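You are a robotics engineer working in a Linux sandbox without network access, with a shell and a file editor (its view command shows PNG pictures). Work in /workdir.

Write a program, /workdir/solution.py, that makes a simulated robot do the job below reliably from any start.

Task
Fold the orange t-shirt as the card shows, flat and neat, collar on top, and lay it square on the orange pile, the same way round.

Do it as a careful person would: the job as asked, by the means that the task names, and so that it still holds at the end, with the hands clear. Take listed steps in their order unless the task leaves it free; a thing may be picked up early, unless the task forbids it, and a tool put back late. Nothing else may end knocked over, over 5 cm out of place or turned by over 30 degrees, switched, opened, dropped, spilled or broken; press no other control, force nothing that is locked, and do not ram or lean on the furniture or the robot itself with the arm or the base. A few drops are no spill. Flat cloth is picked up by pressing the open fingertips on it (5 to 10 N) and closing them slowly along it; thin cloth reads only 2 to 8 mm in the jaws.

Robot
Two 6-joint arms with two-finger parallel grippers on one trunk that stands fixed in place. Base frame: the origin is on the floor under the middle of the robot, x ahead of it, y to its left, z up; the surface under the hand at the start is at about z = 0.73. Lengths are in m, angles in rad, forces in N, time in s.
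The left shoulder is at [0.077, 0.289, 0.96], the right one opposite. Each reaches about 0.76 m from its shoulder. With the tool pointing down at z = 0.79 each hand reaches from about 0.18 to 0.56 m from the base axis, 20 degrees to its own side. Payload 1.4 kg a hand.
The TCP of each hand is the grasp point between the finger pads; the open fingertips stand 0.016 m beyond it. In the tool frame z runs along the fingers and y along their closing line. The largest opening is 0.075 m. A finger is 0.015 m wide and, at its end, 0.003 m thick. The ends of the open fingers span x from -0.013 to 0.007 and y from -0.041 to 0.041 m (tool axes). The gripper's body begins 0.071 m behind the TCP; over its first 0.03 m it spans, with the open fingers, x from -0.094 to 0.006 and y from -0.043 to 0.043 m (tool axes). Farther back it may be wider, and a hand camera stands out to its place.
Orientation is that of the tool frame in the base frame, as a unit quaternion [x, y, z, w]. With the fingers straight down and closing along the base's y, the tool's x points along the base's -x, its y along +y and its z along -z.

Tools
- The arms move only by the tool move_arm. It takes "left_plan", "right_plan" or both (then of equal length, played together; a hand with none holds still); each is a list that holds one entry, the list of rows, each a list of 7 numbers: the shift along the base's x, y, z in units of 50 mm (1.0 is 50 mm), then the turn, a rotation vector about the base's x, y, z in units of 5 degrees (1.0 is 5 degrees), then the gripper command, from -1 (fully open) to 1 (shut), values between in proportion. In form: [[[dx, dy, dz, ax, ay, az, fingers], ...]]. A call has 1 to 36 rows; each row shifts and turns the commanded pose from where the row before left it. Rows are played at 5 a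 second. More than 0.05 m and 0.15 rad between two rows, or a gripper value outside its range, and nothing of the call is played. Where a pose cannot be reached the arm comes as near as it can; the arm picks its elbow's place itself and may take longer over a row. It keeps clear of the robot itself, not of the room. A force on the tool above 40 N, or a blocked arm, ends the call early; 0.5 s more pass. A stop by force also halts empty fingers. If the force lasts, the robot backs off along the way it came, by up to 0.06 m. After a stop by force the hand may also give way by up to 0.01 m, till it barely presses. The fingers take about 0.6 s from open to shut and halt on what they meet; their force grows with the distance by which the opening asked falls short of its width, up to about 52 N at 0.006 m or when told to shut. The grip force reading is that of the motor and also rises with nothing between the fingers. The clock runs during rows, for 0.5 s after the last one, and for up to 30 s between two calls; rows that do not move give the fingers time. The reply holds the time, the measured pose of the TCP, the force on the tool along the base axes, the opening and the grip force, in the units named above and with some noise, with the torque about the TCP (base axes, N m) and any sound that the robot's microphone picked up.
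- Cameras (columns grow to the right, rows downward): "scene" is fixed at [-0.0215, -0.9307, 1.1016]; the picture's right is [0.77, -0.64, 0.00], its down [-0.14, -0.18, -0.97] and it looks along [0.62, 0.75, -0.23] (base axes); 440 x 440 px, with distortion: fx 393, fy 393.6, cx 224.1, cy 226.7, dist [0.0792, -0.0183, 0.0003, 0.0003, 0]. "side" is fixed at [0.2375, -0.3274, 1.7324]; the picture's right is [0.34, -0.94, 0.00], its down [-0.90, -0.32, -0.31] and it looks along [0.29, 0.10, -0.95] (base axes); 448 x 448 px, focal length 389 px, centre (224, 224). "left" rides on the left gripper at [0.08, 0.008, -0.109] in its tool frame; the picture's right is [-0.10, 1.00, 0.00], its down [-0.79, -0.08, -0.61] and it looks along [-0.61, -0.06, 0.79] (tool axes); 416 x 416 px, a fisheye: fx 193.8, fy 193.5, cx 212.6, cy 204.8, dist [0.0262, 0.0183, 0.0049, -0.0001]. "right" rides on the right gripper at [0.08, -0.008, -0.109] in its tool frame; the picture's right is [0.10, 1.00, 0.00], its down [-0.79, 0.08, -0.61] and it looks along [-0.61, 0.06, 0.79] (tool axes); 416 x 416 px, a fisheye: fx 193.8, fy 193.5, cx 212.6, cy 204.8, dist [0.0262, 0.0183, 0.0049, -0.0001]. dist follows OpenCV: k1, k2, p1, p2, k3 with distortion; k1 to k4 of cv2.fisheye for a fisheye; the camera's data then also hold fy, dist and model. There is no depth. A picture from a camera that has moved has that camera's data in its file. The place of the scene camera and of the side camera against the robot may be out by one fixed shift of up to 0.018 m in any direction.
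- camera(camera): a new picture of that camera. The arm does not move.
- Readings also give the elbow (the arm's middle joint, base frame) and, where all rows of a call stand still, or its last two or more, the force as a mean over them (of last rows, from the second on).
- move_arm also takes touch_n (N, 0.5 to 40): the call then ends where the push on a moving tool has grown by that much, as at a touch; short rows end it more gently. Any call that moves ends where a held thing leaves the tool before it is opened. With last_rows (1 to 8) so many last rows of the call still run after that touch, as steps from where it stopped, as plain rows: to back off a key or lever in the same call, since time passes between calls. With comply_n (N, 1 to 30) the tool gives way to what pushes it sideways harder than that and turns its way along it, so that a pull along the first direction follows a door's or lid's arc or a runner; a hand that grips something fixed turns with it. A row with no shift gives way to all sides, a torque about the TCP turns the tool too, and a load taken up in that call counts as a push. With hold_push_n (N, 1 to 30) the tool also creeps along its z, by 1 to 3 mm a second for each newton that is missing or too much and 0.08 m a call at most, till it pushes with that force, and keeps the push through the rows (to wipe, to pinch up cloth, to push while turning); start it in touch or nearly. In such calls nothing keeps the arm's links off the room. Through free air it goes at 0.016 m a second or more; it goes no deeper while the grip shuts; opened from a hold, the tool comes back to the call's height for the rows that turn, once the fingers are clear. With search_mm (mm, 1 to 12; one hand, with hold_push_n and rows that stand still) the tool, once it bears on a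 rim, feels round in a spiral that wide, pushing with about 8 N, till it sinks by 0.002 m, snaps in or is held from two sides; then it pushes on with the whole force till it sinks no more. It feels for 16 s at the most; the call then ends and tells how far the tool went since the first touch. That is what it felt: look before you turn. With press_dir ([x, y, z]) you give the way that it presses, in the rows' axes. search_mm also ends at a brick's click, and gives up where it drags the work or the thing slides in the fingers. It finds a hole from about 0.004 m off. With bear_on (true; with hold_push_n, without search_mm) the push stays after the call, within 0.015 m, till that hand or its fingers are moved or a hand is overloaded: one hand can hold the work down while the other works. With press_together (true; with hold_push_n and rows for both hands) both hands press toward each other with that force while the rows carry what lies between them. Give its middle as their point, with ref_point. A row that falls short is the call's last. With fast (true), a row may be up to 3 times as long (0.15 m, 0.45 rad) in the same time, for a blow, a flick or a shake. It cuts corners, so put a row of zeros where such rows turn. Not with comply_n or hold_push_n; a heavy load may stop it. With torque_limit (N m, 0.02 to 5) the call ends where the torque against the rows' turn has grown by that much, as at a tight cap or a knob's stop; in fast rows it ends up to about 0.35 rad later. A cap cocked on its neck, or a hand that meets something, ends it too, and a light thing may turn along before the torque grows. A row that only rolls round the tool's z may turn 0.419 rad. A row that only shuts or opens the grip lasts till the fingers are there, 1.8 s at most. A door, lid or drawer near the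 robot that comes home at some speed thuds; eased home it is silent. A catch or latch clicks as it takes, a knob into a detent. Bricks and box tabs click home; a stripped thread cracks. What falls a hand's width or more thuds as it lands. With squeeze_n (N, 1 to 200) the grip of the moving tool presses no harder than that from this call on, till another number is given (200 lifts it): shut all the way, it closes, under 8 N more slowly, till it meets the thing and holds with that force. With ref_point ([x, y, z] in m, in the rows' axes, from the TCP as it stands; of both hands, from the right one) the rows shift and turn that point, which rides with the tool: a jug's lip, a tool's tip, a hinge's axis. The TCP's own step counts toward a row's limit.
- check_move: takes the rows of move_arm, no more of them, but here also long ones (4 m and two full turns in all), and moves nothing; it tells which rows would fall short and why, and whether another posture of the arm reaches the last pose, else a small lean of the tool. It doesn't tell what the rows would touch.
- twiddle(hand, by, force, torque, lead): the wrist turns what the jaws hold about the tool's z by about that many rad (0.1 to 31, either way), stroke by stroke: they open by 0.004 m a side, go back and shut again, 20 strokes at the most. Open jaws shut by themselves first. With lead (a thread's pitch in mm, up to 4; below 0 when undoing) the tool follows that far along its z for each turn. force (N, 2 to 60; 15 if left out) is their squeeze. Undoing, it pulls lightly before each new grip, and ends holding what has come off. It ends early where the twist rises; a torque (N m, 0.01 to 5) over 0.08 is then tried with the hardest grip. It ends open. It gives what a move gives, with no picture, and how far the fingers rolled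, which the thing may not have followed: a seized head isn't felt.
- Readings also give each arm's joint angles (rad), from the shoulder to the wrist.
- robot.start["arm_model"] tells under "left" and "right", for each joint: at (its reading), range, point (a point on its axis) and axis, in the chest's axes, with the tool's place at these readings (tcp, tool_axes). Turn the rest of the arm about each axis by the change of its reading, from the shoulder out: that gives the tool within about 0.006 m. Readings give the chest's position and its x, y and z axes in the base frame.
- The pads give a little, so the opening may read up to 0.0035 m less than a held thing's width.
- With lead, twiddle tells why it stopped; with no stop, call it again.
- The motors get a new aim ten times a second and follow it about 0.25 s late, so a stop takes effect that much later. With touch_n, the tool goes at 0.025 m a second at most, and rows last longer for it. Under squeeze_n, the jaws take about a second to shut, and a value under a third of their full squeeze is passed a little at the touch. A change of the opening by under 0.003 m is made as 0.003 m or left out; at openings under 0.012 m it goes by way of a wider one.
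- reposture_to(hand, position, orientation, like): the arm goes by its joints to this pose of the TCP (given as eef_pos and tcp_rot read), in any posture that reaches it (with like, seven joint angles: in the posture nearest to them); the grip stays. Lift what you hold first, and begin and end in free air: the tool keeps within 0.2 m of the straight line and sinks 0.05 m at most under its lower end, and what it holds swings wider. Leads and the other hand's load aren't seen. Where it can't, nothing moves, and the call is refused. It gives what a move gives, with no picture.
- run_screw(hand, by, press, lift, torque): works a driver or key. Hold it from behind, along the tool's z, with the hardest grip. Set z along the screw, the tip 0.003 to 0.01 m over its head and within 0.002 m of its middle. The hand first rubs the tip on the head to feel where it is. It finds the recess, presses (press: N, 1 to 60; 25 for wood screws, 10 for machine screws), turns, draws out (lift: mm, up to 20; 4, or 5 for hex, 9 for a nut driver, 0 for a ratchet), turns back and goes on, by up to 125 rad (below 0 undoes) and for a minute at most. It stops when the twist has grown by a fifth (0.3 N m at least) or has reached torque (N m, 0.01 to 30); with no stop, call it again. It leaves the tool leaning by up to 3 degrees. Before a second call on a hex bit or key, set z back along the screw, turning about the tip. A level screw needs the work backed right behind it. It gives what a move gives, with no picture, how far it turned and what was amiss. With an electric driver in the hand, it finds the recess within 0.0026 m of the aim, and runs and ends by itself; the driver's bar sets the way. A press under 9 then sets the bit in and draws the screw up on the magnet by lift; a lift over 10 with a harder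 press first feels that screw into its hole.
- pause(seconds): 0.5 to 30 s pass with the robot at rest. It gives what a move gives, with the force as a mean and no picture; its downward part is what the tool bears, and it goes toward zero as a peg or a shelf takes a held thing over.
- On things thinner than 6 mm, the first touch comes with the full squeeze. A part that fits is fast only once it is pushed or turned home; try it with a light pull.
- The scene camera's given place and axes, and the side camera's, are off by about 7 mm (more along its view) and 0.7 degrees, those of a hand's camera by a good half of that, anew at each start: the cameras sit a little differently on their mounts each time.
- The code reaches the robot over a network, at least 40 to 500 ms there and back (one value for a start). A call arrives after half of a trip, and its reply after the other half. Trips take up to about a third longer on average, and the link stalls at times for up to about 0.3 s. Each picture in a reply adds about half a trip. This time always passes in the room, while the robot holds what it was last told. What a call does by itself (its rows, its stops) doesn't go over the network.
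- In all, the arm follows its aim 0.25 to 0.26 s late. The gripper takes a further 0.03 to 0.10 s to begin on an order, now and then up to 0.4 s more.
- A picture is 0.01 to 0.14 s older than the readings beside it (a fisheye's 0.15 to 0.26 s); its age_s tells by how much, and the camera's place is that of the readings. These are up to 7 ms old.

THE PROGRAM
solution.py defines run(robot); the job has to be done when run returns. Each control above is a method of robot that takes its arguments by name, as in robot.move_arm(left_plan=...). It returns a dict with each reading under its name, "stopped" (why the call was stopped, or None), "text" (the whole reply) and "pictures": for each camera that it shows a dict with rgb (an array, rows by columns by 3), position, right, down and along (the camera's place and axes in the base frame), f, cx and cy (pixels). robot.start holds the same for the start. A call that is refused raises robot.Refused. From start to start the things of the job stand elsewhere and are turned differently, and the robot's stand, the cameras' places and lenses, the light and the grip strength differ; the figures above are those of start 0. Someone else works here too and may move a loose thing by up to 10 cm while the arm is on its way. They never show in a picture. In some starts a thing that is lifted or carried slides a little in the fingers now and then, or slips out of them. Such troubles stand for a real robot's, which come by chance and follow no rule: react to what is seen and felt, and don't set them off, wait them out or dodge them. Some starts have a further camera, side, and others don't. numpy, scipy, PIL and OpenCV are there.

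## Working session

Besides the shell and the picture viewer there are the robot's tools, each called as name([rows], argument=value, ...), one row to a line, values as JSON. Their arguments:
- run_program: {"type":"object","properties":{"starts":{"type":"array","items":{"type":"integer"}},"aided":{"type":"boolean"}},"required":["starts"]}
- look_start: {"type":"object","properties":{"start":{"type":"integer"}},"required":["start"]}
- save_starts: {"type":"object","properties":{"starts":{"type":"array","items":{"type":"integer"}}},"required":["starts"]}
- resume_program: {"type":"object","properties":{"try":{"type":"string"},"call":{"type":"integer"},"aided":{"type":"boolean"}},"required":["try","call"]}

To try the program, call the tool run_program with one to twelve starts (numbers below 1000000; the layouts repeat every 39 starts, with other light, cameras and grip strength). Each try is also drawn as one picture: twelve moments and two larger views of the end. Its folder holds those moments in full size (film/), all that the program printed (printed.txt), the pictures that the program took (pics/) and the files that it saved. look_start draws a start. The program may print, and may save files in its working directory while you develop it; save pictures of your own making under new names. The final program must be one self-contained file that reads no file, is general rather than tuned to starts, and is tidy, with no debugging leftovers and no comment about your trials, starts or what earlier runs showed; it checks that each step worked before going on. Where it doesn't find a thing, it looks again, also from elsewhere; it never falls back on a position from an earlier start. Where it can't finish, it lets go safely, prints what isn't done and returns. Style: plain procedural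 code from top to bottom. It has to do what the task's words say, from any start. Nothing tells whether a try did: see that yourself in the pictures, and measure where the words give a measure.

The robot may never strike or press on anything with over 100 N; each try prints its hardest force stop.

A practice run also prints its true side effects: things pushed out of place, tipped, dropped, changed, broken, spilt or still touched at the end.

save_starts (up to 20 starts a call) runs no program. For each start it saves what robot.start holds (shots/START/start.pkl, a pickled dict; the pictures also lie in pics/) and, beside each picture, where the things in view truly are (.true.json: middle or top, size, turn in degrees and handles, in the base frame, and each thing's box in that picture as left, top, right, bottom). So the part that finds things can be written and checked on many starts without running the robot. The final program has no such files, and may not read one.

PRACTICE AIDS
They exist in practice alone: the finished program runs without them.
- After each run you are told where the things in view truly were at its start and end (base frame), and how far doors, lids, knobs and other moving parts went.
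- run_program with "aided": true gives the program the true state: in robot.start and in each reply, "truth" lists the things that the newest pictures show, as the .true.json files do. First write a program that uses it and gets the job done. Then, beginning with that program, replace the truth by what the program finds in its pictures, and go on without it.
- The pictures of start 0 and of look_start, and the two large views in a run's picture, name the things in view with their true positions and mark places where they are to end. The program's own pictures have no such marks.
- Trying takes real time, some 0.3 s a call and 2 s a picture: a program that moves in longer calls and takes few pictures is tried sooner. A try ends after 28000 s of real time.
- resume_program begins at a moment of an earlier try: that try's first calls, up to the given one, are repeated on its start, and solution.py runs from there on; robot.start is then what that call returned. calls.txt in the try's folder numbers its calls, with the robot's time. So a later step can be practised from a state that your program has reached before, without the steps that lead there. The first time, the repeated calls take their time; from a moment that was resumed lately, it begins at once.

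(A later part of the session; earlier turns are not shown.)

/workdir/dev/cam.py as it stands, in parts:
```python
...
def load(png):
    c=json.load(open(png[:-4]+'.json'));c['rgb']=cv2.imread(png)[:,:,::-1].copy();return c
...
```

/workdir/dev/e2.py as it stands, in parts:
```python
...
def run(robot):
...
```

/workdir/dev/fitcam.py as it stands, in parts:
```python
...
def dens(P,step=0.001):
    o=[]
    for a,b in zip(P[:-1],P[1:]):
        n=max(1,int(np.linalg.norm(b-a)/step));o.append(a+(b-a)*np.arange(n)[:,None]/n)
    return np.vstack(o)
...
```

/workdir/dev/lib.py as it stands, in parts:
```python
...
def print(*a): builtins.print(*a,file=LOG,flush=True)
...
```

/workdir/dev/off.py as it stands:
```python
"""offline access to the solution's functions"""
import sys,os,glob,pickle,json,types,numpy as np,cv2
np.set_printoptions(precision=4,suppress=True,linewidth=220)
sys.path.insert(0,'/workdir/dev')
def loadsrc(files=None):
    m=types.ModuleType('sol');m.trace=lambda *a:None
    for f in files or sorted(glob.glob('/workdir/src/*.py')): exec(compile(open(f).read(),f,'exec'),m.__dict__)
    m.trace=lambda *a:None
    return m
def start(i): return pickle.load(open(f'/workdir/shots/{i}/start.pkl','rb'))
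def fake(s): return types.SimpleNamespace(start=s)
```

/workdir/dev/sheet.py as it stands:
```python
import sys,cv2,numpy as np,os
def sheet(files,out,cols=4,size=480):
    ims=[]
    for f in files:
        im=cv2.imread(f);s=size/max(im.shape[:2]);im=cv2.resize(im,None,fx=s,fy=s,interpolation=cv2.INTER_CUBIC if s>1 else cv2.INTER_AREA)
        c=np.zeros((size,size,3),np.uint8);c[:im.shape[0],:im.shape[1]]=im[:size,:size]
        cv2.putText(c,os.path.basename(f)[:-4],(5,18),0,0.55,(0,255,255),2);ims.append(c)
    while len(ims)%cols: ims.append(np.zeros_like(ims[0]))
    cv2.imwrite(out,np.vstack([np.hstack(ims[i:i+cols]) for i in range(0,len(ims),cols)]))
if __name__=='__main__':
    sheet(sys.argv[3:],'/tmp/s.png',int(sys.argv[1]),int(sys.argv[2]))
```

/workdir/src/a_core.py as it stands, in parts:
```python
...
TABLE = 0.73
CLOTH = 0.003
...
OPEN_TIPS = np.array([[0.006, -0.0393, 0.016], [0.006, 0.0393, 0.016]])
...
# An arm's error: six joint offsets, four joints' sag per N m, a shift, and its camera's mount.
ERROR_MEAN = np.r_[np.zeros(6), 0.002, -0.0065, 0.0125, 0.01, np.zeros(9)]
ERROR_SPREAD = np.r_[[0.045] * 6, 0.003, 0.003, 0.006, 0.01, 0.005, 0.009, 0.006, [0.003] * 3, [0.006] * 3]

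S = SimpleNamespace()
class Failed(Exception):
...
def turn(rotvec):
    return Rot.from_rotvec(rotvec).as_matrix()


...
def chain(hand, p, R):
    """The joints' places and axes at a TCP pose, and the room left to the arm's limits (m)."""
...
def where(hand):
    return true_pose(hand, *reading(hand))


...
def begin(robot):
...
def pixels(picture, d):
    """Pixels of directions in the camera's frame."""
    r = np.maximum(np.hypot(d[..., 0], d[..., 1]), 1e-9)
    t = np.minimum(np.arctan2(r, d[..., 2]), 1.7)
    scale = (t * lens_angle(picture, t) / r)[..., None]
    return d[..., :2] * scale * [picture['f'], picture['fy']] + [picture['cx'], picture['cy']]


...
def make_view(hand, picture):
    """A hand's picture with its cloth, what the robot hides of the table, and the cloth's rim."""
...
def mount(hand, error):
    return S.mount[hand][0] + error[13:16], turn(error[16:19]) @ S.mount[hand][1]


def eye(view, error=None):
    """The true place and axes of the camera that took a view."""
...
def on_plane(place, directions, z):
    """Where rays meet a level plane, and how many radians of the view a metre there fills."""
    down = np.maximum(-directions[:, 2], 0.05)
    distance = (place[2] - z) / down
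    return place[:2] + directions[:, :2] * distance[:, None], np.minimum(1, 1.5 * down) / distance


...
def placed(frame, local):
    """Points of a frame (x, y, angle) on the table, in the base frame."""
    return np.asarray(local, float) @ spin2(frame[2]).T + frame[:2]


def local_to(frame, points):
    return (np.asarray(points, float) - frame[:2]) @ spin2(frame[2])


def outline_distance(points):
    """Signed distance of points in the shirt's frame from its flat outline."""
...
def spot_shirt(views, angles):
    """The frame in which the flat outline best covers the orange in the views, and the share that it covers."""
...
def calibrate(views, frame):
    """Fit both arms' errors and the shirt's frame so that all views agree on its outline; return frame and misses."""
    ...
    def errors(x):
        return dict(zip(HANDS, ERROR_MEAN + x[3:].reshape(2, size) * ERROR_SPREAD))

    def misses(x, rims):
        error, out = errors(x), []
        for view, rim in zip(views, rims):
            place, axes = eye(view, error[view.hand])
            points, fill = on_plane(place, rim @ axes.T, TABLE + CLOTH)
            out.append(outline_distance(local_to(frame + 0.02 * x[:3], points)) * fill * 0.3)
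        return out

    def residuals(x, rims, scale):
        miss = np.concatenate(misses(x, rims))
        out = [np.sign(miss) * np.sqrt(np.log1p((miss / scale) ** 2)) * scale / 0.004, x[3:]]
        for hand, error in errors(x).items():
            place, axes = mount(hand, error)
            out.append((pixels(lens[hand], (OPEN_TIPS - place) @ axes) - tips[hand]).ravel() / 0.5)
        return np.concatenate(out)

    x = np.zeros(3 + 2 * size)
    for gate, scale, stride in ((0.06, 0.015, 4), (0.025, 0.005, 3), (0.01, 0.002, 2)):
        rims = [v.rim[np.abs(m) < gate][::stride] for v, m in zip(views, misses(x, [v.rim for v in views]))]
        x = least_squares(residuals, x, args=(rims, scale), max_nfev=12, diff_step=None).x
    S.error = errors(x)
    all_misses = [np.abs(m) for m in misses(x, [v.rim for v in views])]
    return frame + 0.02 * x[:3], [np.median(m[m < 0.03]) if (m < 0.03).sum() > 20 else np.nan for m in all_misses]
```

View /tmp/s.png

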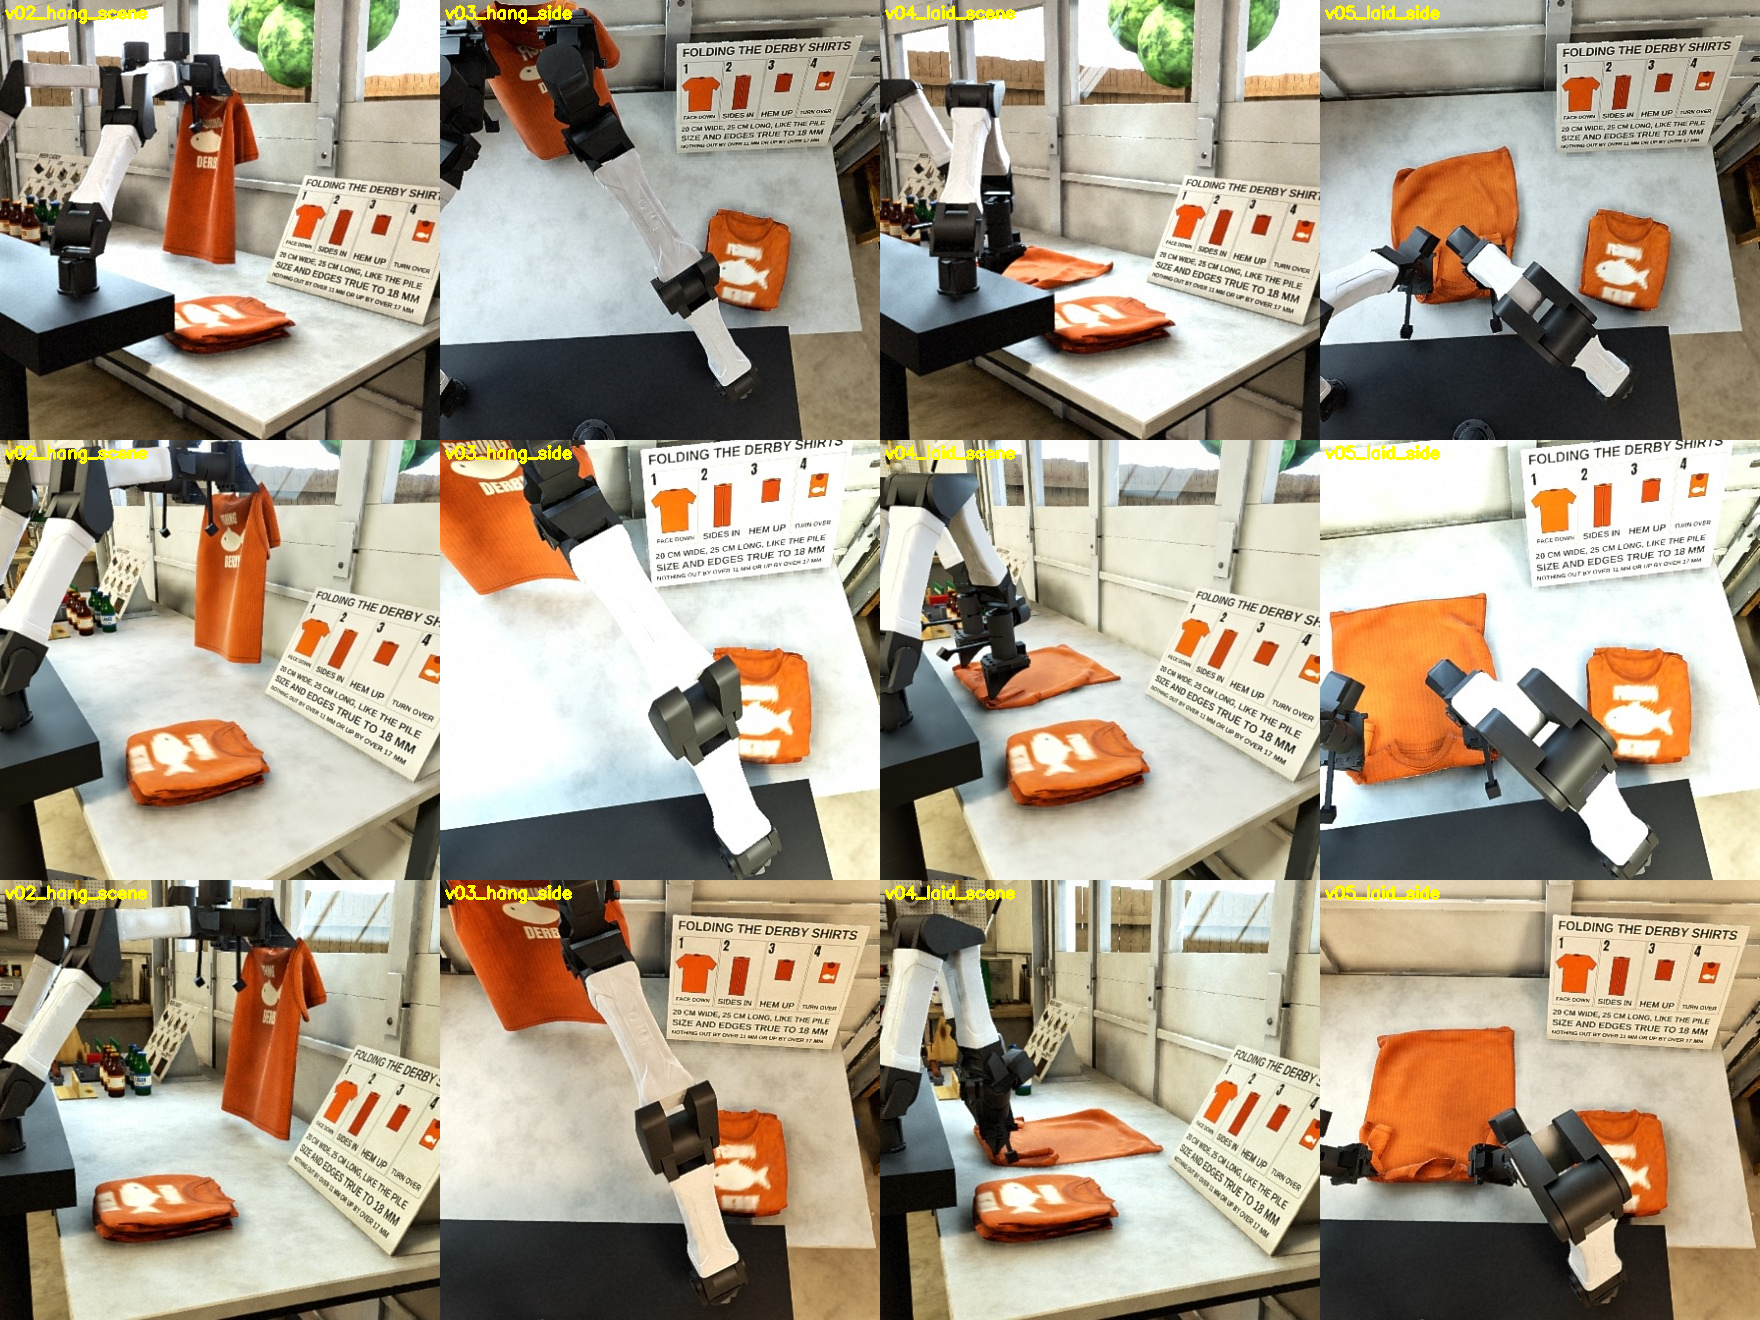

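```bash
cd /workdir/src; python3 - <<'E'
s=open('a_core.py').read()
a=s.index("    x = np.zeros(3 + 2 * size)\n");b=s.index("    S.error = errors(x)")
s=s[:a]+'''    x = np.zeros(3 + 2 * size)
    high = np.array([v.p[2] > 0.93 for v in views])
    for used, gate, scale, stride in ((high, 0.07, 0.02, 4), (high, 0.03, 0.008, 4), (True, 0.04, 0.01, 4),
                                      (True, 0.02, 0.004, 3), (True, 0.01, 0.002, 2)):
        gates = np.where(used, gate, np.zeros(len(views)))
        rims = [v.rim[np.abs(m) < g][::stride] for v, m, g in zip(views, misses(x, [v.rim for v in views]), gates)]
        x = least_squares(residuals, x, args=(rims, scale), max_nfev=10).x
'''+s[b:]
open('a_core.py','w').write(s)
E
cat >> /workdir/dev/off.py <<'E'
def pics(run):
    import cam
    out=[]
    for f in sorted(glob.glob(run+'/pics/*.png')):
        n,c=os.path.basename(f)[:-4].split('_');p=cam.load(f);p['position']=np.array(p['position']);out.append((int(n),c,p))
    return out
E
cat > /workdir/dev/t_cal2.py <<'E'
from off import *
import time
m=loadsrc()
for i in map(int,sys.argv[2:]):
    m.begin(fake(start(i if i<59 else i%39)))
    V=[m.make_view(c,p) for n,c,p in pics(f'/workdir/runs/{sys.argv[1]}_start{i}') if n>0 and c in m.HANDS][:14]
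    t0=time.time();fr,sc=m.spot_shirt(V[:2],np.radians(np.arange(-180,180,6)));fr2,ms=m.calibrate(V,fr)
    print(i,fr2,'%.1fs'%(time.time()-t0),np.round(np.array(ms)*1e3,1))
    for h in m.HANDS: print('    ',np.round((m.S.error[h]-m.ERROR_MEAN)/m.ERROR_SPREAD,1))
E
cd /workdir/dev; python3 t_cal2.py 007 16 55 0 8 4 6 9 12 14 15
```

```text
16 [ 0.313  -0.2706 -0.1213] 2.2s [ 0.9  5.1  1.7 13.2  1.6  7.9  1.6  1.9  0.8  5.1  4.2  2.1  1.6  2.2]
     [ 0.5 -2.7 -3.1 -2.5  9.9 -1.9 -1.6 -1.1 -0.3 -0.  -0.9  0.2 -0.7 -0.4  0.7 -0.1  0.6  0.  -0.2]
     [-1.1 -2.3 -1.5 -0.8 14.   4.   0.6  0.1  0.3  0.1  0.9 -0.2 -3.3  1.6  1.4 -0.7  1.5 -1.6  0.6]
55 [ 0.3161 -0.2787 -0.0354] 1.9s [ 1.   2.9  1.7 13.6  1.5  8.8  1.5  4.2  0.8  4.9  1.2  1.9  1.7  2.2]
     [-1.6 -4.2 -3.9 -3.1  8.3 -0.3 -2.2 -1.2 -0.1 -0.  -1.2  0.2  0.6  1.1  1.  -1.2  0.9 -0.1  0.2]
     [-0.2 -1.6 -0.6 -1.6 14.7  3.2  0.3  0.4  0.4  0.1  1.2 -0.2 -3.2  0.6  1.2  0.6  1.5 -2.5  0.5]
0 [ 0.2963 -0.2432  0.1301] 1.8s [ 1.   4.2  1.9  8.2  1.6  5.7  1.7  1.7  3.9  6.2 11.7  1.8  1.6  6.4]
     [-2.1 -2.6 -2.4 -2.4  9.7 -3.6 -2.  -0.9  0.1  0.1  0.1 -0.4 -1.4  1.1  0.4  1.3  0.4  0.2 -0.1]
     [ 3.8 -2.7 -1.8 -1.6 11.   2.2  1.2  0.4  0.6  0.  -0.1  0.4 -3.2  0.3 -0.1 -1.1  1.6 -0.9  0.1]
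8 [ 0.2651 -0.0632  0.0703] 1.9s [ 5.   1.   1.7 15.6  9.   6.7  2.2  4.9  5.6  7.1 24.3  1.9  5.   1.8]
     [ 2.1 -1.6 -2.6 -1.   4.7 -0.1  2.7  1.   4.2 -0.1  2.6 -5.  -4.9 -2.2 -0.1  3.5  0.5  0.8  0.3]
     [ 1.6 -1.7 -3.7  0.7 12.6  2.1  3.5 -0.   2.   0.1 -2.6  5.   0.5 -0.  -0.   0.9  1.5 -0.5  0.6]
4 [ 0.1789 -0.0424 -0.0311] 1.9s [ 3.3  0.7  2.1  0.7  2.4  0.9  2.5  1.7  1.   0.6 13.1  1.9  4.   1. ]
     [-1.3 -3.5 -5.5 -1.   8.2 -1.   4.8  1.5  2.3  0.  -0.6  5.4 -7.7  0.5 -1.3  0.3  1.1 -0.9  0.2]
     [-0.4 -0.9  0.6  0.2  0.6 -0.9 -0.   1.1 -0.6 -0.1  0.6 -5.4  0.3  0.1  0.6  0.4 -0.2 -1.6  0.2]
6 [ 0.1775 -0.0427 -0.0231] 1.9s [ 3.9  0.7  1.9  0.9  2.3  1.1  2.9  1.8  1.1  0.4 19.6  1.4  7.7  1.3]
     [-1.2 -4.  -6.1 -0.5  6.3 -0.4  5.   1.5  2.5  0.1 -0.4  4.4 -6.5 -0.1 -1.1  0.5  0.8 -0.9  0.3]
     [-0.2 -1.1  0.6 -1.3  0.5 -0.9  0.2  0.9 -0.6 -0.1  0.4 -4.4  0.4 -1.4 -0.3 -0.4  0.7 -1.3 -0.3]
9 [ 0.2348 -0.16    0.0903] 1.9s [ 1.1  1.9  2.  24.4  1.8  8.8  2.   1.6  0.9  4.3  9.6  1.7  1.8  1.7]
     [-1.3 -1.9 -2.5 -4.2  9.2 -3.8  1.5  0.2  1.5  0.  -0.3 -1.1 -3.9  0.3  1.9 -2.2  0.3 -0.9 -0.1]
     [ 2.5 -3.1 -4.7  3.2 11.9  0.5  3.5  0.9  0.8  0.1  0.3  1.1  1.7 -0.7 -0.7  1.8  1.1 -0.5  0.8]
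12 [ 0.226  -0.1334  0.0754] 1.9s [ 1.   5.   2.  10.   1.6  7.2  1.7  1.7  0.8  6.2 11.7  1.7  1.9  9.4]
     [ 2.6 -4.1 -3.3 -0.   8.5  0.6 -2.1 -0.5  0.2  0.   2.4  0.1 -3.9 -0.3  0.3 -2.2  1.2 -0.6  0. ]
     [ 2.6 -1.  -4.   0.4  9.6 -0.4  1.9 -0.   3.3  0.2 -2.4 -0.1 -0.2  2.3  0.  -0.1  1.9 -1.3  0.4]
14 [ 0.1788 -0.0145 -0.0277] 1.9s [ 5.8  0.9  1.4  1.   9.7  0.8  2.1  1.7  4.9  0.5 22.8  1.3  2.2  1.9]
     [ 0.  -1.1 -4.1 -0.4  2.9 -0.5  3.   0.1  1.2  0.1 -0.1  1.5 -2.6  2.4 -0.  -0.6  0.4 -0.5 -0. ]
     [-0.2 -0.8  0.7 -1.6  0.4  0.7 -0.1  1.1 -0.2 -0.   0.1 -1.5  0.2 -0.4 -1.3 -0.   1.2 -1.1 -0.3]
15 [ 0.2401 -0.118   0.1639] 1.9s [ 2.1  4.2  1.5  7.8  9.2  7.4  3.3  1.6  6.8  6.8 18.3  1.7  2.   6.7]
     [ 3.5 -1.6 -4.9 -0.6  2.5 -0.8  3.7  0.4  2.9  0.   3.2 -5.3 -3.6 -1.8  0.5  0.6  0.3 -0.9 -0.5]
     [ 2.1 -1.2 -2.7 -0.8 11.1  0.4  1.6  0.4  2.2  0.1 -3.2  5.3  0.9  1.9 -0.4 -0.3  1.3 -1.6  0.3]
```

```bash
cd /workdir/src; python3 - <<'E'
s=open('a_core.py').read()
a=s.index("    def misses(x, rims):")
s=s[:a]+'''    def misses(x, rims):
        error, out = errors(x), []
        for view, rim in zip(views, rims):
            place, axes = eye(view, error[view.hand])
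            points, fill = on_plane(place, rim @ axes.T, TABLE + CLOTH)
            out.append(np.array([outline_distance(local_to(frame + 0.02 * x[:3], points)), np.minimum(0.3 * fill, 1.5)]))
        return out

    def residuals(x, rims, weights, scale):
        miss = np.hstack(misses(x, rims))[0] * weights
        out = [np.sign(miss) * np.sqrt(np.log1p((miss / scale) ** 2)) * scale / max(scale, 0.004), x[3:]]
        for hand, error in errors(x).items():
            place, axes = mount(hand, error)
            out.append((pixels(lens[hand], (OPEN_TIPS - place) @ axes) - tips[hand]).ravel() / 0.5)
        return np.concatenate(out)

    x = np.zeros(3 + 2 * size)
    everything = [view.rim for view in views]
    for gate, scale, stride in ((0.07, 0.02, 5), (0.04, 0.01, 4), (0.02, 0.004, 3), (0.012, 0.002, 2)):
        rims = [rim[(np.abs(miss) < gate) & (weight > 0.35)][::stride]
                for rim, (miss, weight) in zip(everything, misses(x, everything))]
        x = least_squares(residuals, x, args=(rims, np.hstack(misses(x, rims))[1], scale), max_nfev=10).x
    S.error = errors(x)
    left = [np.abs(miss * weight)[np.abs(miss) < 0.04] for miss, weight in misses(x, everything)]
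    return frame + 0.02 * x[:3], np.array([np.median(m) if len(m) > 20 else np.nan for m in left])
'''
open('a_core.py','w').write(s)
E
cd /workdir/dev; python3 t_cal2.py 007 16 55 0 8 4 6 9 12 14 15
```

```text
16 [ 0.223  -0.0581  0.0009] 1.7s [ 0.4  0.5  0.6  0.6  0.6  0.7  1.1  1.3  nan  0.8 17.6  0.7  0.4  0.7]
     [ 0.3 -0.7  0.9  2.9  0.3 -0.5  0.1  0.9  0.1  0.1  0.2  1.1  0.5 -0.2  1.   0.1  1.3 -1.3  0.5]
     [ 0.1 -0.5  0.5  0.1 -0.5  1.1 -0.   0.2 -0.5 -0.1 -0.2 -1.1  0.5  1.8  0.9 -1.   0.2 -1.3 -0. ]
55 [ 0.2222 -0.0579 -0.005 ] 1.6s [ 0.5  0.5  0.7  0.6  1.   0.5  1.2  1.2 21.9  0.6  8.9  0.8  0.8  0.7]
     [ 0.2 -1.1  1.3  3.   0.4 -0.4  0.3  0.4  0.1  0.   0.3  1.   0.4  1.4  1.2 -1.1  1.5 -1.1  0.8]
     [-0.  -0.8  0.6 -0.  -0.4  1.2 -0.   0.8 -0.4  0.  -0.3 -1.   0.4  0.3  1.1  0.   1.3 -0.6  0.2]
0 [ 0.2232 -0.0572  0.0074] 1.5s [0.8 0.9 0.8 0.7 0.7 0.4 1.3 1.1 0.9 0.8 1.  0.7 1.3 0.8]
     [-0.1 -1.4  1.2  0.7 -0.5  0.8  0.2  0.8 -0.5 -0.1 -0.   0.   0.3  1.1  0.4  1.2 -0.   0.2  0.6]
     [ 0.2 -0.8  0.5 -1.4 -0.4  1.   0.   0.5 -0.2  0.   0.  -0.   0.4  0.2 -0.6 -1.3  0.1 -0.3 -0.4]
8 [ 0.2228  0.0474 -0.0014] 1.6s [0.7 1.5 0.7 0.8 0.8 0.8 1.2 1.4 0.8 0.9 0.9 1.3 1.4 0.7]
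     [-0.  -0.8  0.6  0.7  0.7 -0.4  0.   0.5 -0.8 -0.1 -0.1  0.2  0.4 -1.8 -0.1  3.5  0.3 -0.3  0.1]
     [ 0.2 -1.2  0.9 -0.4  0.4  1.4  0.3  0.7 -0.9 -0.   0.1 -0.2  0.4 -0.1 -0.1  1.1  1.4 -0.7  0.5]
4 [ 0.1717  0.0017 -0.0082] 1.5s [0.6 0.8 0.8 0.6 0.5 0.6 1.1 1.1 0.5 0.5 1.2 1.6 1.  0.8]
     [-0.2 -0.4  0.3  0.3  0.3 -0.1 -0.4  1.1 -0.1 -0.1 -0.   0.1  0.4  0.2 -1.3  0.3  0.9 -0.1  0.1]
     [ 0.1 -0.9  0.5  0.2  0.6 -0.9  0.   1.2 -0.7 -0.1  0.  -0.1  0.3 -0.   0.7  0.4 -0.1 -1.3  0.3]
6 [ 0.1711 -0.0042  0.0017] 1.4s [0.6 0.5 1.  0.7 0.8 0.6 1.1 1.3 0.7 0.6 1.1 0.9 1.1 0.8]
     [-0.2 -1.3  0.7  0.  -0.7  0.2  0.1  1.4 -0.9 -0.2  0.  -0.3  0.2 -0.2 -1.2  0.2  0.7 -0.1  0.3]
     [ 0.3 -0.9  0.4 -1.2  0.4 -0.9  0.2  0.9 -0.7 -0.1 -0.   0.3  0.4 -1.5 -0.2 -0.4  0.8 -1.1 -0.2]
9 [ 0.171   0.0016 -0.0037] 1.4s [0.9 1.  0.9 0.8 0.7 0.6 1.3 1.3 0.7 0.7 1.1 1.2 0.8 1. ]
     [-0.2 -0.8  0.8  0.3  0.1  0.3 -0.1  0.9 -0.2 -0.  -0.1  0.5  0.3  0.2  1.8 -2.4 -0.3 -0.6  0.4]
     [ 0.1 -0.6  0.7  1.1 -0.1  0.4 -0.4  1.2  0.2 -0.   0.1 -0.5  0.  -0.6 -1.   2.1 -0.1 -1.5  0.3]
12 [ 0.1704 -0.0022 -0.0013] 1.7s [0.7 1.3 1.  0.7 0.9 0.6 1.3 1.2 0.7 0.6 1.6 1.1 1.  0.8]
     [-0.  -1.   0.7  0.8  0.4  0.9 -0.   1.7 -0.7 -0.2  0.   0.4  0.6  0.2 -0.2 -2.7 -0.4 -0.9 -0.1]
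     [ 0.3 -0.9  0.6  0.3  0.4 -0.3 -0.   0.8 -0.1 -0.1 -0.  -0.4  0.2  2.1 -0.5 -0.2  0.1 -0.4 -0.1]
14 [ 0.1738 -0.0014 -0.0035] 1.6s [0.9 0.8 0.8 0.7 0.8 0.6 1.2 1.2 1.  0.5 1.5 1.3 1.1 0.8]
     [-0.1 -1.   1.  -1.2  0.1 -0.9  0.1  1.3 -0.7 -0.1  0.1 -0.3  0.3  2.6  0.1 -1.   0.8 -0.2  0.3]
     [ 0.3 -0.8  0.6 -1.6  0.3  0.7 -0.1  1.2 -0.3 -0.  -0.1  0.3  0.2 -0.5 -1.3  0.   1.3 -0.9 -0.2]
15 [ 0.1712 -0.0017  0.0012] 1.7s [0.9 0.6 0.8 0.9 0.6 0.5 1.2 1.2 1.1 0.4 1.5 1.2 2.2 1. ]
     [-0.3 -0.3  0.9 -0.7 -0.8 -0.8 -0.4  2.  -0.6 -0.2 -0.   0.1 -0.1 -1.5  0.4  0.3 -0.2 -0.9 -0.3]
     [ 0.3 -0.9  0.7 -0.4  0.3  0.4  0.   1.2 -0.3 -0.   0.  -0.1  0.1  1.3 -1.  -0.4 -0.5  0.4 -0. ]
```

```bash
cd /workdir/src; python3 - <<'E'
s=open('a_core.py').read()
s=s.replace("ERROR_MEAN = np.r_[np.zeros(6), 0.002, -0.0065, 0.0125, 0.01, np.zeros(9)]","ERROR_MEAN = np.r_[0, -0.037, 0.032, 0, 0, 0, 0.002, -0.0033, 0.0095, 0.009, 0, 0, 0.002, 0, 0, 0, 0.003, -0.004, 0]")
s=s.replace("ERROR_SPREAD = np.r_[[0.045] * 6, 0.003, 0.003, 0.006, 0.01, 0.005, 0.009, 0.006, [0.003] * 3, [0.006] * 3]","ERROR_SPREAD = np.r_[0.015, 0.025, 0.025, 0.06, 0.03, 0.04, 0.002, 0.002, 0.005, 0.008, 0.004, 0.008, 0.005,\n                     [0.004] * 3, [0.006] * 3]")
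s=s.replace("((0.07, 0.02, 5), (0.04, 0.01, 4), (0.02, 0.004, 3), (0.012, 0.002, 2))","((0.09, 0.025, 6), (0.08, 0.015, 5), (0.04, 0.008, 4), (0.02, 0.004, 3), (0.012, 0.002, 2))")
open('a_core.py','w').write(s)
E
cd /workdir/dev; python3 t_cal2.py 007 16 55 0 8 4 14 | cut -c1-150; python3 - <<'E'
import cv2,glob,numpy as np,subprocess
f=[x for x in sorted(glob.glob('/workdir/runs/007_start55/pics/*left.png'))][1:9]
subprocess.run(['python3','/workdir/dev/sheet.py','4','416']+f)
E
```

```text
16 [ 0.2229 -0.0572 -0.0053] 2.0s [ 0.4  0.5  0.6  0.7  0.6  0.7  1.1  1.4  nan  0.8 17.4  0.7  0.4  0.7]
     [ 0.6  0.   0.3  2.2  0.4 -0.5  0.3  0.3  0.2  0.   0.5  1.2  0.1 -0.1  0.7  0.1  0.8 -0.8  0.4]
     [-0.   0.3 -0.5  0.  -0.8  1.2 -0.  -0.4 -0.3 -0.1 -0.5 -1.2  0.3  1.3  0.7 -0.8 -0.2 -0.7  0.1]
55 [ 0.2221 -0.0574 -0.0074] 1.7s [ 0.6  0.6  0.6  0.7  0.8  0.5  1.2  1.2 21.4  0.7  8.7  0.9  0.8  0.8]
     [ 0.6 -0.5  0.6  2.2  0.6 -0.4  0.4 -0.   0.1 -0.   0.4  1.2  0.1  1.1  0.9 -0.9  1.1 -0.7  0.8]
     [-0.2 -0.1 -0.2 -0.  -0.6  1.3 -0.   0.2 -0.1  0.  -0.4 -1.2  0.1  0.3  0.8  0.   0.9 -0.   0.3]
0 [ 0.223  -0.0568  0.0057] 1.7s [0.8 1.  0.8 0.9 0.6 0.4 1.3 1.1 0.8 0.8 1.  0.7 1.3 0.7]
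     [-0.4 -0.8  0.6  0.5 -0.8  0.9  0.2  0.3 -0.1 -0.1  0.1  0.  -0.   0.9  0.3  0.9 -0.5  0.7  0.6]
     [ 0.6 -0.1 -0.5 -1.1 -0.5  1.1  0.1 -0.1 -0.   0.  -0.1 -0.   0.   0.2 -0.4 -0.9 -0.3  0.3 -0.4]
8 [ 0.2232  0.0477 -0.0047] 1.7s [0.6 1.5 0.8 0.8 0.9 0.7 1.2 1.4 0.9 0.8 0.9 1.2 1.3 0.8]
     [-0.2 -0.2 -0.2  0.5  1.1 -0.4  0.1 -0.  -0.5 -0.1  0.   0.2  0.2 -1.4 -0.1  2.7 -0.2  0.3  0.1]
     [ 0.2 -0.7  0.1 -0.3  0.7  1.5  0.4  0.1 -0.5 -0.  -0.  -0.2  0.1 -0.  -0.   0.8  1.  -0.1  0.5]
4 [ 0.172   0.0016 -0.0076] 1.7s [0.6 0.8 0.8 0.6 0.5 0.7 1.1 1.2 0.5 0.5 1.3 1.5 0.9 0.8]
     [-0.5  0.3 -0.6  0.2  0.5 -0.1 -0.4  0.2  0.3 -0.1 -0.1  0.2  0.   0.2 -1.   0.3  0.4  0.5  0.1]
     [ 0.3 -0.3 -0.3  0.1  0.8 -1.1  0.1  0.4 -0.3 -0.1  0.1 -0.2  0.  -0.   0.5  0.3 -0.5 -0.7  0.3]
14 [ 0.1739 -0.0008 -0.0065] 1.9s [0.9 0.8 0.8 0.7 0.7 0.6 1.2 1.2 1.  0.4 1.4 1.2 1.  0.8]
     [-0.4 -0.3  0.5 -0.9  0.1 -1.   0.1  0.7 -0.4 -0.1  0.2 -0.4 -0.   2.   0.1 -0.8  0.4  0.3  0.3]
     [ 0.7 -0.2 -0.1 -1.2  0.5  0.8 -0.   0.5  0.  -0.  -0.2  0.4 -0.1 -0.4 -1.   0.   0.8 -0.3 -0.3]
```

View /tmp/s.png

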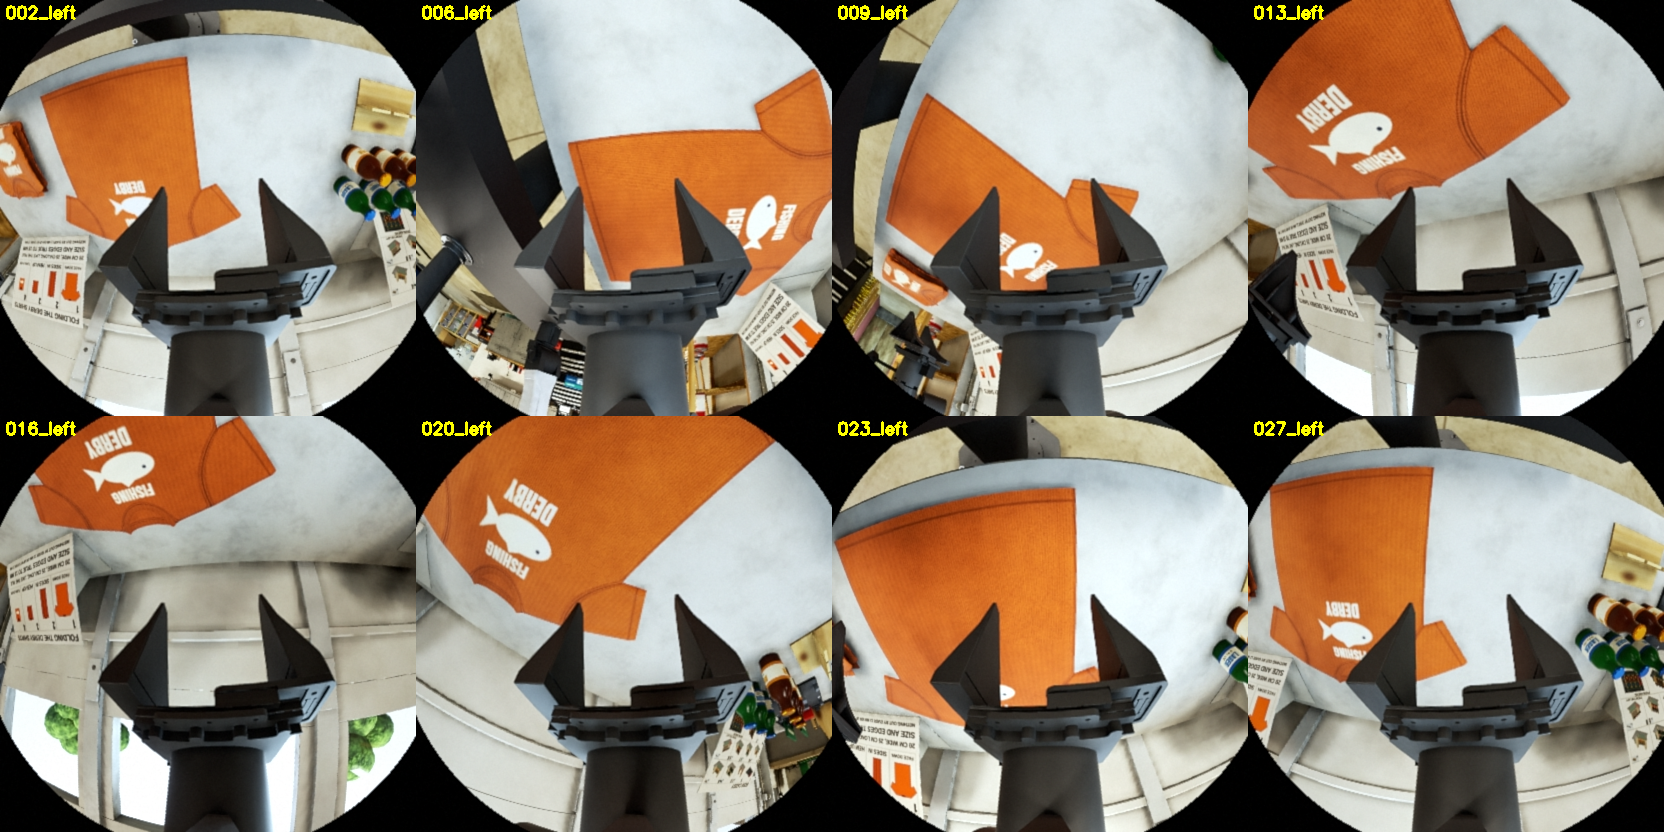

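```bash
cd /workdir/dev; cat > /tmp/dbg.py <<'E'
from off import *
m=loadsrc()
m.begin(fake(start(55)))
V=[m.make_view(c,p) for n,c,p in pics(f'/workdir/runs/007_start55') if n>0 and c in m.HANDS][:14]
fr,sc=m.spot_shirt(V[:2],np.radians(np.arange(-180,180,6)));fr2,ms=m.calibrate(V,fr)
out=[]
for k in (6,8,10,11):
    v=V[k];im=v.picture['rgb'].copy();pl,ax=m.eye(v)
    import fitcam
    P=m.placed(fr2,fitcam.dens(m.OUTLINE,0.01));uv=m.pixels(v.picture,(np.c_[P,np.full(len(P),0.733)]-pl)@ax)
    for u in uv: cv2.circle(im,tuple(u.astype(int)),1,(0,0,255),-1)
    for u in m.pixels(v.picture,v.rim): cv2.circle(im,tuple(u.astype(int)),1,(0,255,0),-1)
    out.append(im);print(k,v.p,v.picture['age_s'],m.chain(v.hand,v.p,v.R)[2])
cv2.imwrite('/tmp/s.png',np.hstack(out)[:,:,::-1])
E
PYTHONPATH=. python3 /tmp/dbg.py; head -9 ../runs/007_start55/log.txt | cut -c1-200
```

```text
  t=1.8 w=1 l [0.3568 0.161  0.9989] off[-15   8   1] F[-5  2 -4] w0.0750 r [ 0.3415 -0.1705  0.9909] off[-2  1  9] F[ 0 -1 -2] w0.0750 
  t=7.3 w=8 l [0.3316 0.0976 0.8774] off[-2  2 -7] F[0 1 2] w0.0750 r [ 0.3292 -0.2198  0.8674] off[0 0 3] F[3 1 0] w0.0750 
  t=11.2 w=15 l [0.4387 0.18   0.8826] off[ 2  0 -3] F[-7  3 -3] w0.0750 r [ 0.4384 -0.2988  0.8818] off[ 2 -1 -2] F[-5  0  0] w0.0750 
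  t=15.0 w=20 l [0.5728 0.0749 0.8625] off[ 7 -5 -3] F[-7  3 -1] w0.0750 r [ 0.5825 -0.1895  0.8746] off[ -2   0 -14] F[ 0 -1  3] w0.0750 
  t=18.9 w=25 l [0.5796 0.1065 1.0873] off[ 1  3 -7] F[-6  1 -4] w0.0750 r [ 0.5838 -0.225   1.0779] off[-4 -5  2] F[0 1 0] w0.0750 
  t=23.1 w=30 l [0.4335 0.1008 0.8575] off[-4 -1  2] F[ 4 -3  1] w0.0750 r [ 0.4308 -0.2183  0.8641] off[-1 -2 -4] F[0 0 1] w0.0750 
  t=27.1 w=36 l [0.3133 0.0579 0.836 ] off[-3  2  4] F[ 3 -3  0] w0.0750 r [ 0.3144 -0.1762  0.8365] off[-5 -4  3] F[ 4  1 -1] w0.0750 
  t=30.1 w=41 l [0.3871 0.1788 0.9285] off[-24  21  20] F[-7  2 -5] w0.0750 r [ 0.3635 -0.3077  0.9398] off[ -3 -12  10] F[-5  1 -2] w0.0750  left hand out of reach, approached as far as the arm can: 
survey [ 0.2223 -0.0691  0.0167] 0.6409285 [8.1 0.6 1.3 0.8 8.1 0.6 1.7 1.5 9.4 0.7 9.  1.3 1.6 1.3 7.5 0.9] [-0.0002 -0.2247 -0.0461  0.2131  0.1016 -0.0566  0.0078 -0.0014  0.0179  0.0114 -0.0011  0Traceback (most recent call last):
  File "/tmp/dbg.py", line 1, in <module>
    from off import *
  File "/workdir/dev/off.py", line 2, in <module>
    import sys,os,glob,pickle,json,types,numpy as np,cv2
ModuleNotFoundError: No module named 'cv2'
```

View /tmp/s.png

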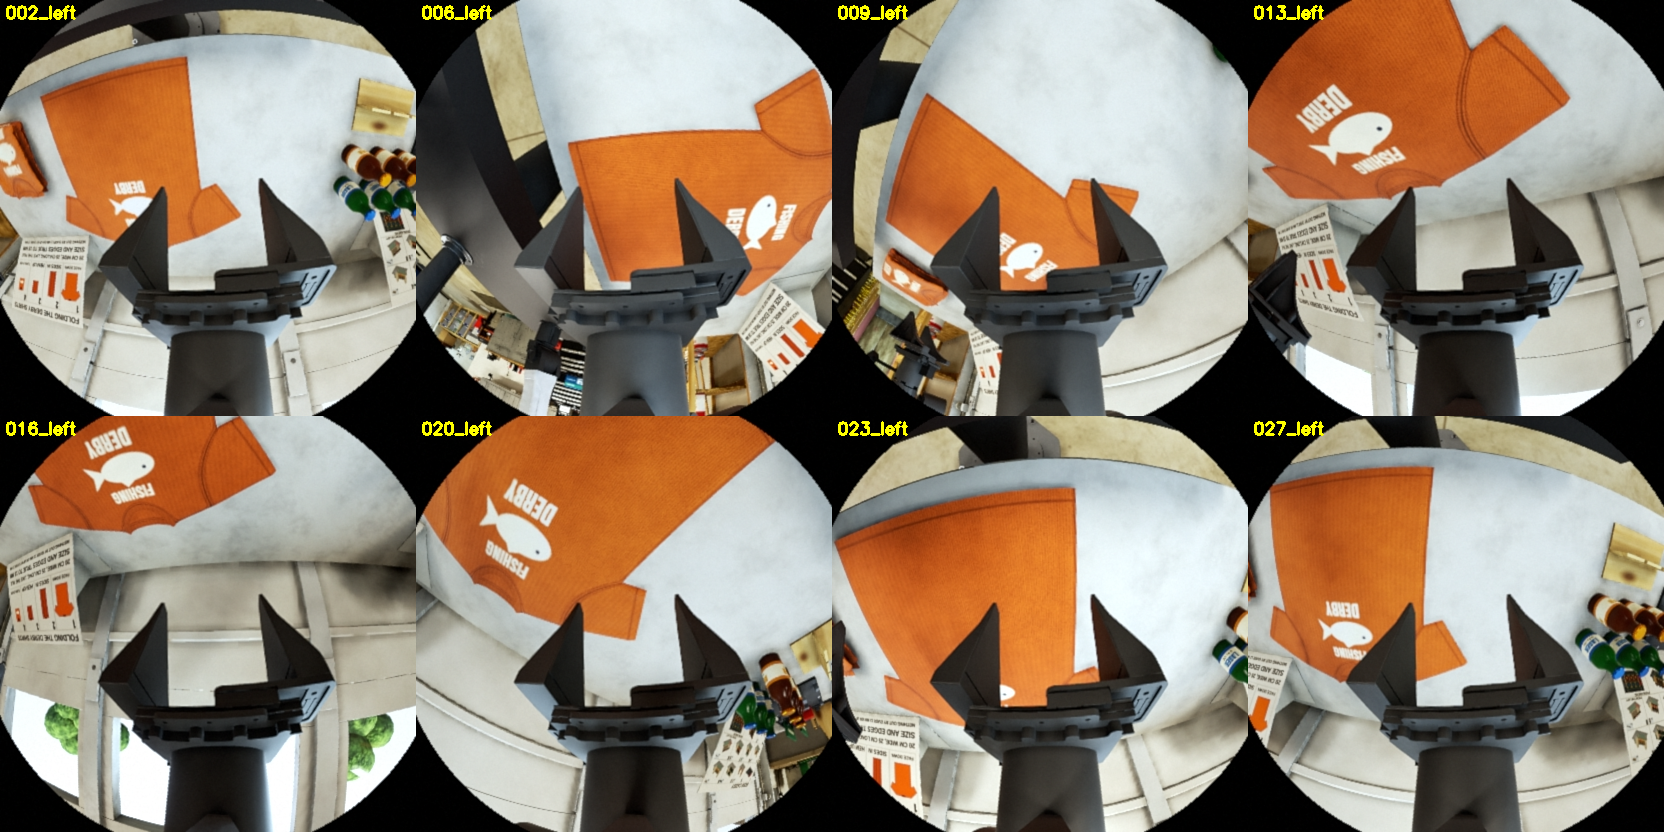

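```bash
cd /workdir/dev; cp /tmp/dbg.py dbg.py; python3 dbg.py
```

```text
6 [0.6 0.1 0.9] 0.196 0.05692304992843089
8 [0.6 0.1 1.1] 0.199 0.007481798095485215
10 [0.4 0.1 0.9] 0.196 0.10709249721948728
11 [ 0.4 -0.2  0.9] 0.238 0.1142063835069711
```

View /tmp/s.png

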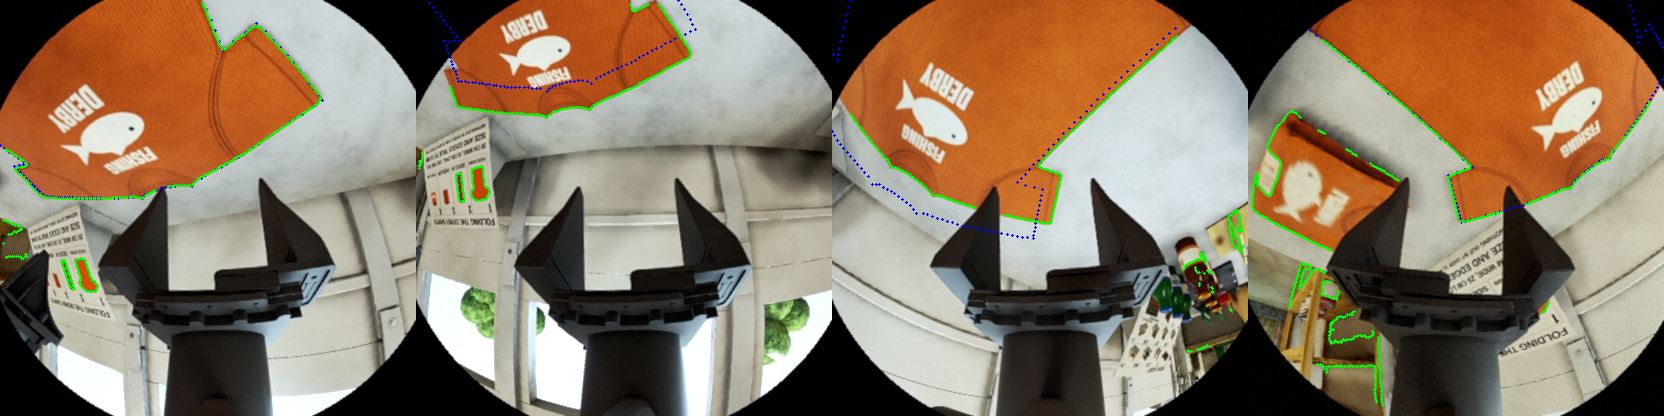

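```bash
cd /workdir/dev; cat > dbg.py <<'E'
from off import *
from scipy.optimize import least_squares
m=loadsrc()
for st in (55,16):
  m.begin(fake(start(st)))
  V=[m.make_view(c,p) for n,c,p in pics(f'/workdir/runs/007_start{st}') if n>0 and c in m.HANDS][:16]
  fr,sc=m.spot_shirt(V[:2],np.radians(np.arange(-180,180,6)));fr2,ms=m.calibrate(V[:14],fr)
  import kin
  for v in V[::2]:
    pl,ax=m.eye(v);pts,axes,room=m.chain('left',v.p,v.R)
    best=[]
    for d in np.radians(np.arange(-12,12,0.25)):
        T=m.turn(axes[3]*d);P,f=m.on_plane(pts[3]+T@(pl-pts[3]),v.rim@(T@ax).T,0.733)
        best.append((np.mean(np.minimum(np.abs(m.outline_distance(m.local_to(fr2,P))),0.008)),np.degrees(d)))
    q=kin.ik(start(st)['arm_model']['left'],v.p,v.R)[0]
    print(np.round(v.p+v.R@m.TIP,4).tolist(),np.round(np.degrees(q[[0,1,3,4,5,6]]),1).tolist(),'j4 extra %.2f'%min(best)[1],'%.4f'%min(best)[0])
E
python3 dbg.py; head -9 ../runs/007_start16/log.txt | cut -c1-80
```

```text
[0.357, 0.1612, 0.9985] [21.7, 17.2, 76.1, 81.2, 89.6, 22.0] j4 extra 0.00 0.0052
[0.3327, 0.0972, 0.8765] [42.6, 22.5, 97.5, 59.1, 89.5, -51.6] j4 extra 0.00 0.0057
[0.44, 0.1797, 0.8824] [20.4, 39.1, 70.5, 69.7, 89.7, -25.6] j4 extra 0.00 0.0056
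[0.5736, 0.075, 0.8623] [24.7, 45.7, 68.0, 32.7, 95.1, 7.3] j4 extra 0.00 0.0037
[0.5775, 0.1076, 1.0773] [21.4, 39.7, 33.1, 62.9, 97.4, 17.2] j4 extra 6.25 0.0056
[0.4327, 0.1005, 0.8569] [22.8, 29.2, 92.5, 47.0, 91.3, 66.9] j4 extra -2.25 0.0062
[0.313, 0.058, 0.8359] [38.9, 29.6, 96.7, 53.3, 90.1, 39.5] j4 extra 0.00 0.0033
[0.387, 0.1791, 0.9283] [15.5, 31.3, 73.9, 79.2, 87.2, 24.9] j4 extra -0.25 0.0055
[0.3578, 0.1622, 0.9985] [21.8, 17.2, 76.1, 81.1, 90.3, 22.7] j4 extra 0.00 0.0046
[0.335, 0.0814, 0.8782] [44.4, 24.7, 94.0, 60.1, 90.2, -49.8] j4 extra 0.00 0.0057
[0.4416, 0.1635, 0.8842] [22.5, 40.9, 67.1, 71.2, 90.3, -23.4] j4 extra 0.00 0.0052
[0.5726, 0.0573, 0.8625] [26.6, 47.4, 64.8, 34.1, 96.2, 9.0] j4 extra 0.00 0.0034
[0.5765, 0.0891, 1.0782] [23.4, 44.2, 24.8, 66.9, 98.5, 18.9] j4 extra 7.75 0.0060
[0.4383, 0.0757, 0.83] [25.2, 34.5, 90.7, 43.5, 90.7, 68.6] j4 extra -4.00 0.0060
[0.3212, 0.0313, 0.8206] [40.7, 35.4, 91.2, 52.6, 89.2, 40.7] j4 extra 0.00 0.0027
[0.3986, 0.1589, 0.9124] [17.2, 36.1, 70.2, 78.3, 85.5, 26.1] j4 extra -0.25 0.0047
  t=1.8 w=1 l [0.3583 0.1619 0.9987] off[-17   8   1] F[-6  2 -4] w0.0750 r [ 0.
  t=7.2 w=8 l [0.3328 0.082  0.8786] off[-3  0 -9] F[0 0 2] w0.0750 r [ 0.3283 -
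  t=10.9 w=15 l [0.4408 0.163  0.884 ] off[-1 -1 -4] F[-7  3 -1] w0.0750 r [ 0.4
  t=14.6 w=20 l [0.5724 0.0571 0.8628] off[ 7 -5 -3] F[-7  3  0] w0.0750 r [ 0.5
  t=18.0 w=25 l [0.5794 0.0876 1.087 ] off[ 1  4 -7] F[-5  2 -2] w0.0750 r [ 0.5
  t=22.4 w=30 l [0.4354 0.0787 0.8271] off[-6  4 33] F[ 5 -3  0] w0.0750 r [ 0.4
  t=26.1 w=35 l [0.3217 0.0311 0.8206] off[-12  11  19] F[0 0 0] w0.0750 r [ 0.3
  t=29.1 w=39 l [0.3989 0.1584 0.9127] off[-36  23  36] F[-7  2 -3] w0.0750 r [ 
survey [ 0.2256 -0.0704  0.0091] 0.62979156 [ 4.4  0.7  1.5  1.   4.9  0.9  1.8 
```

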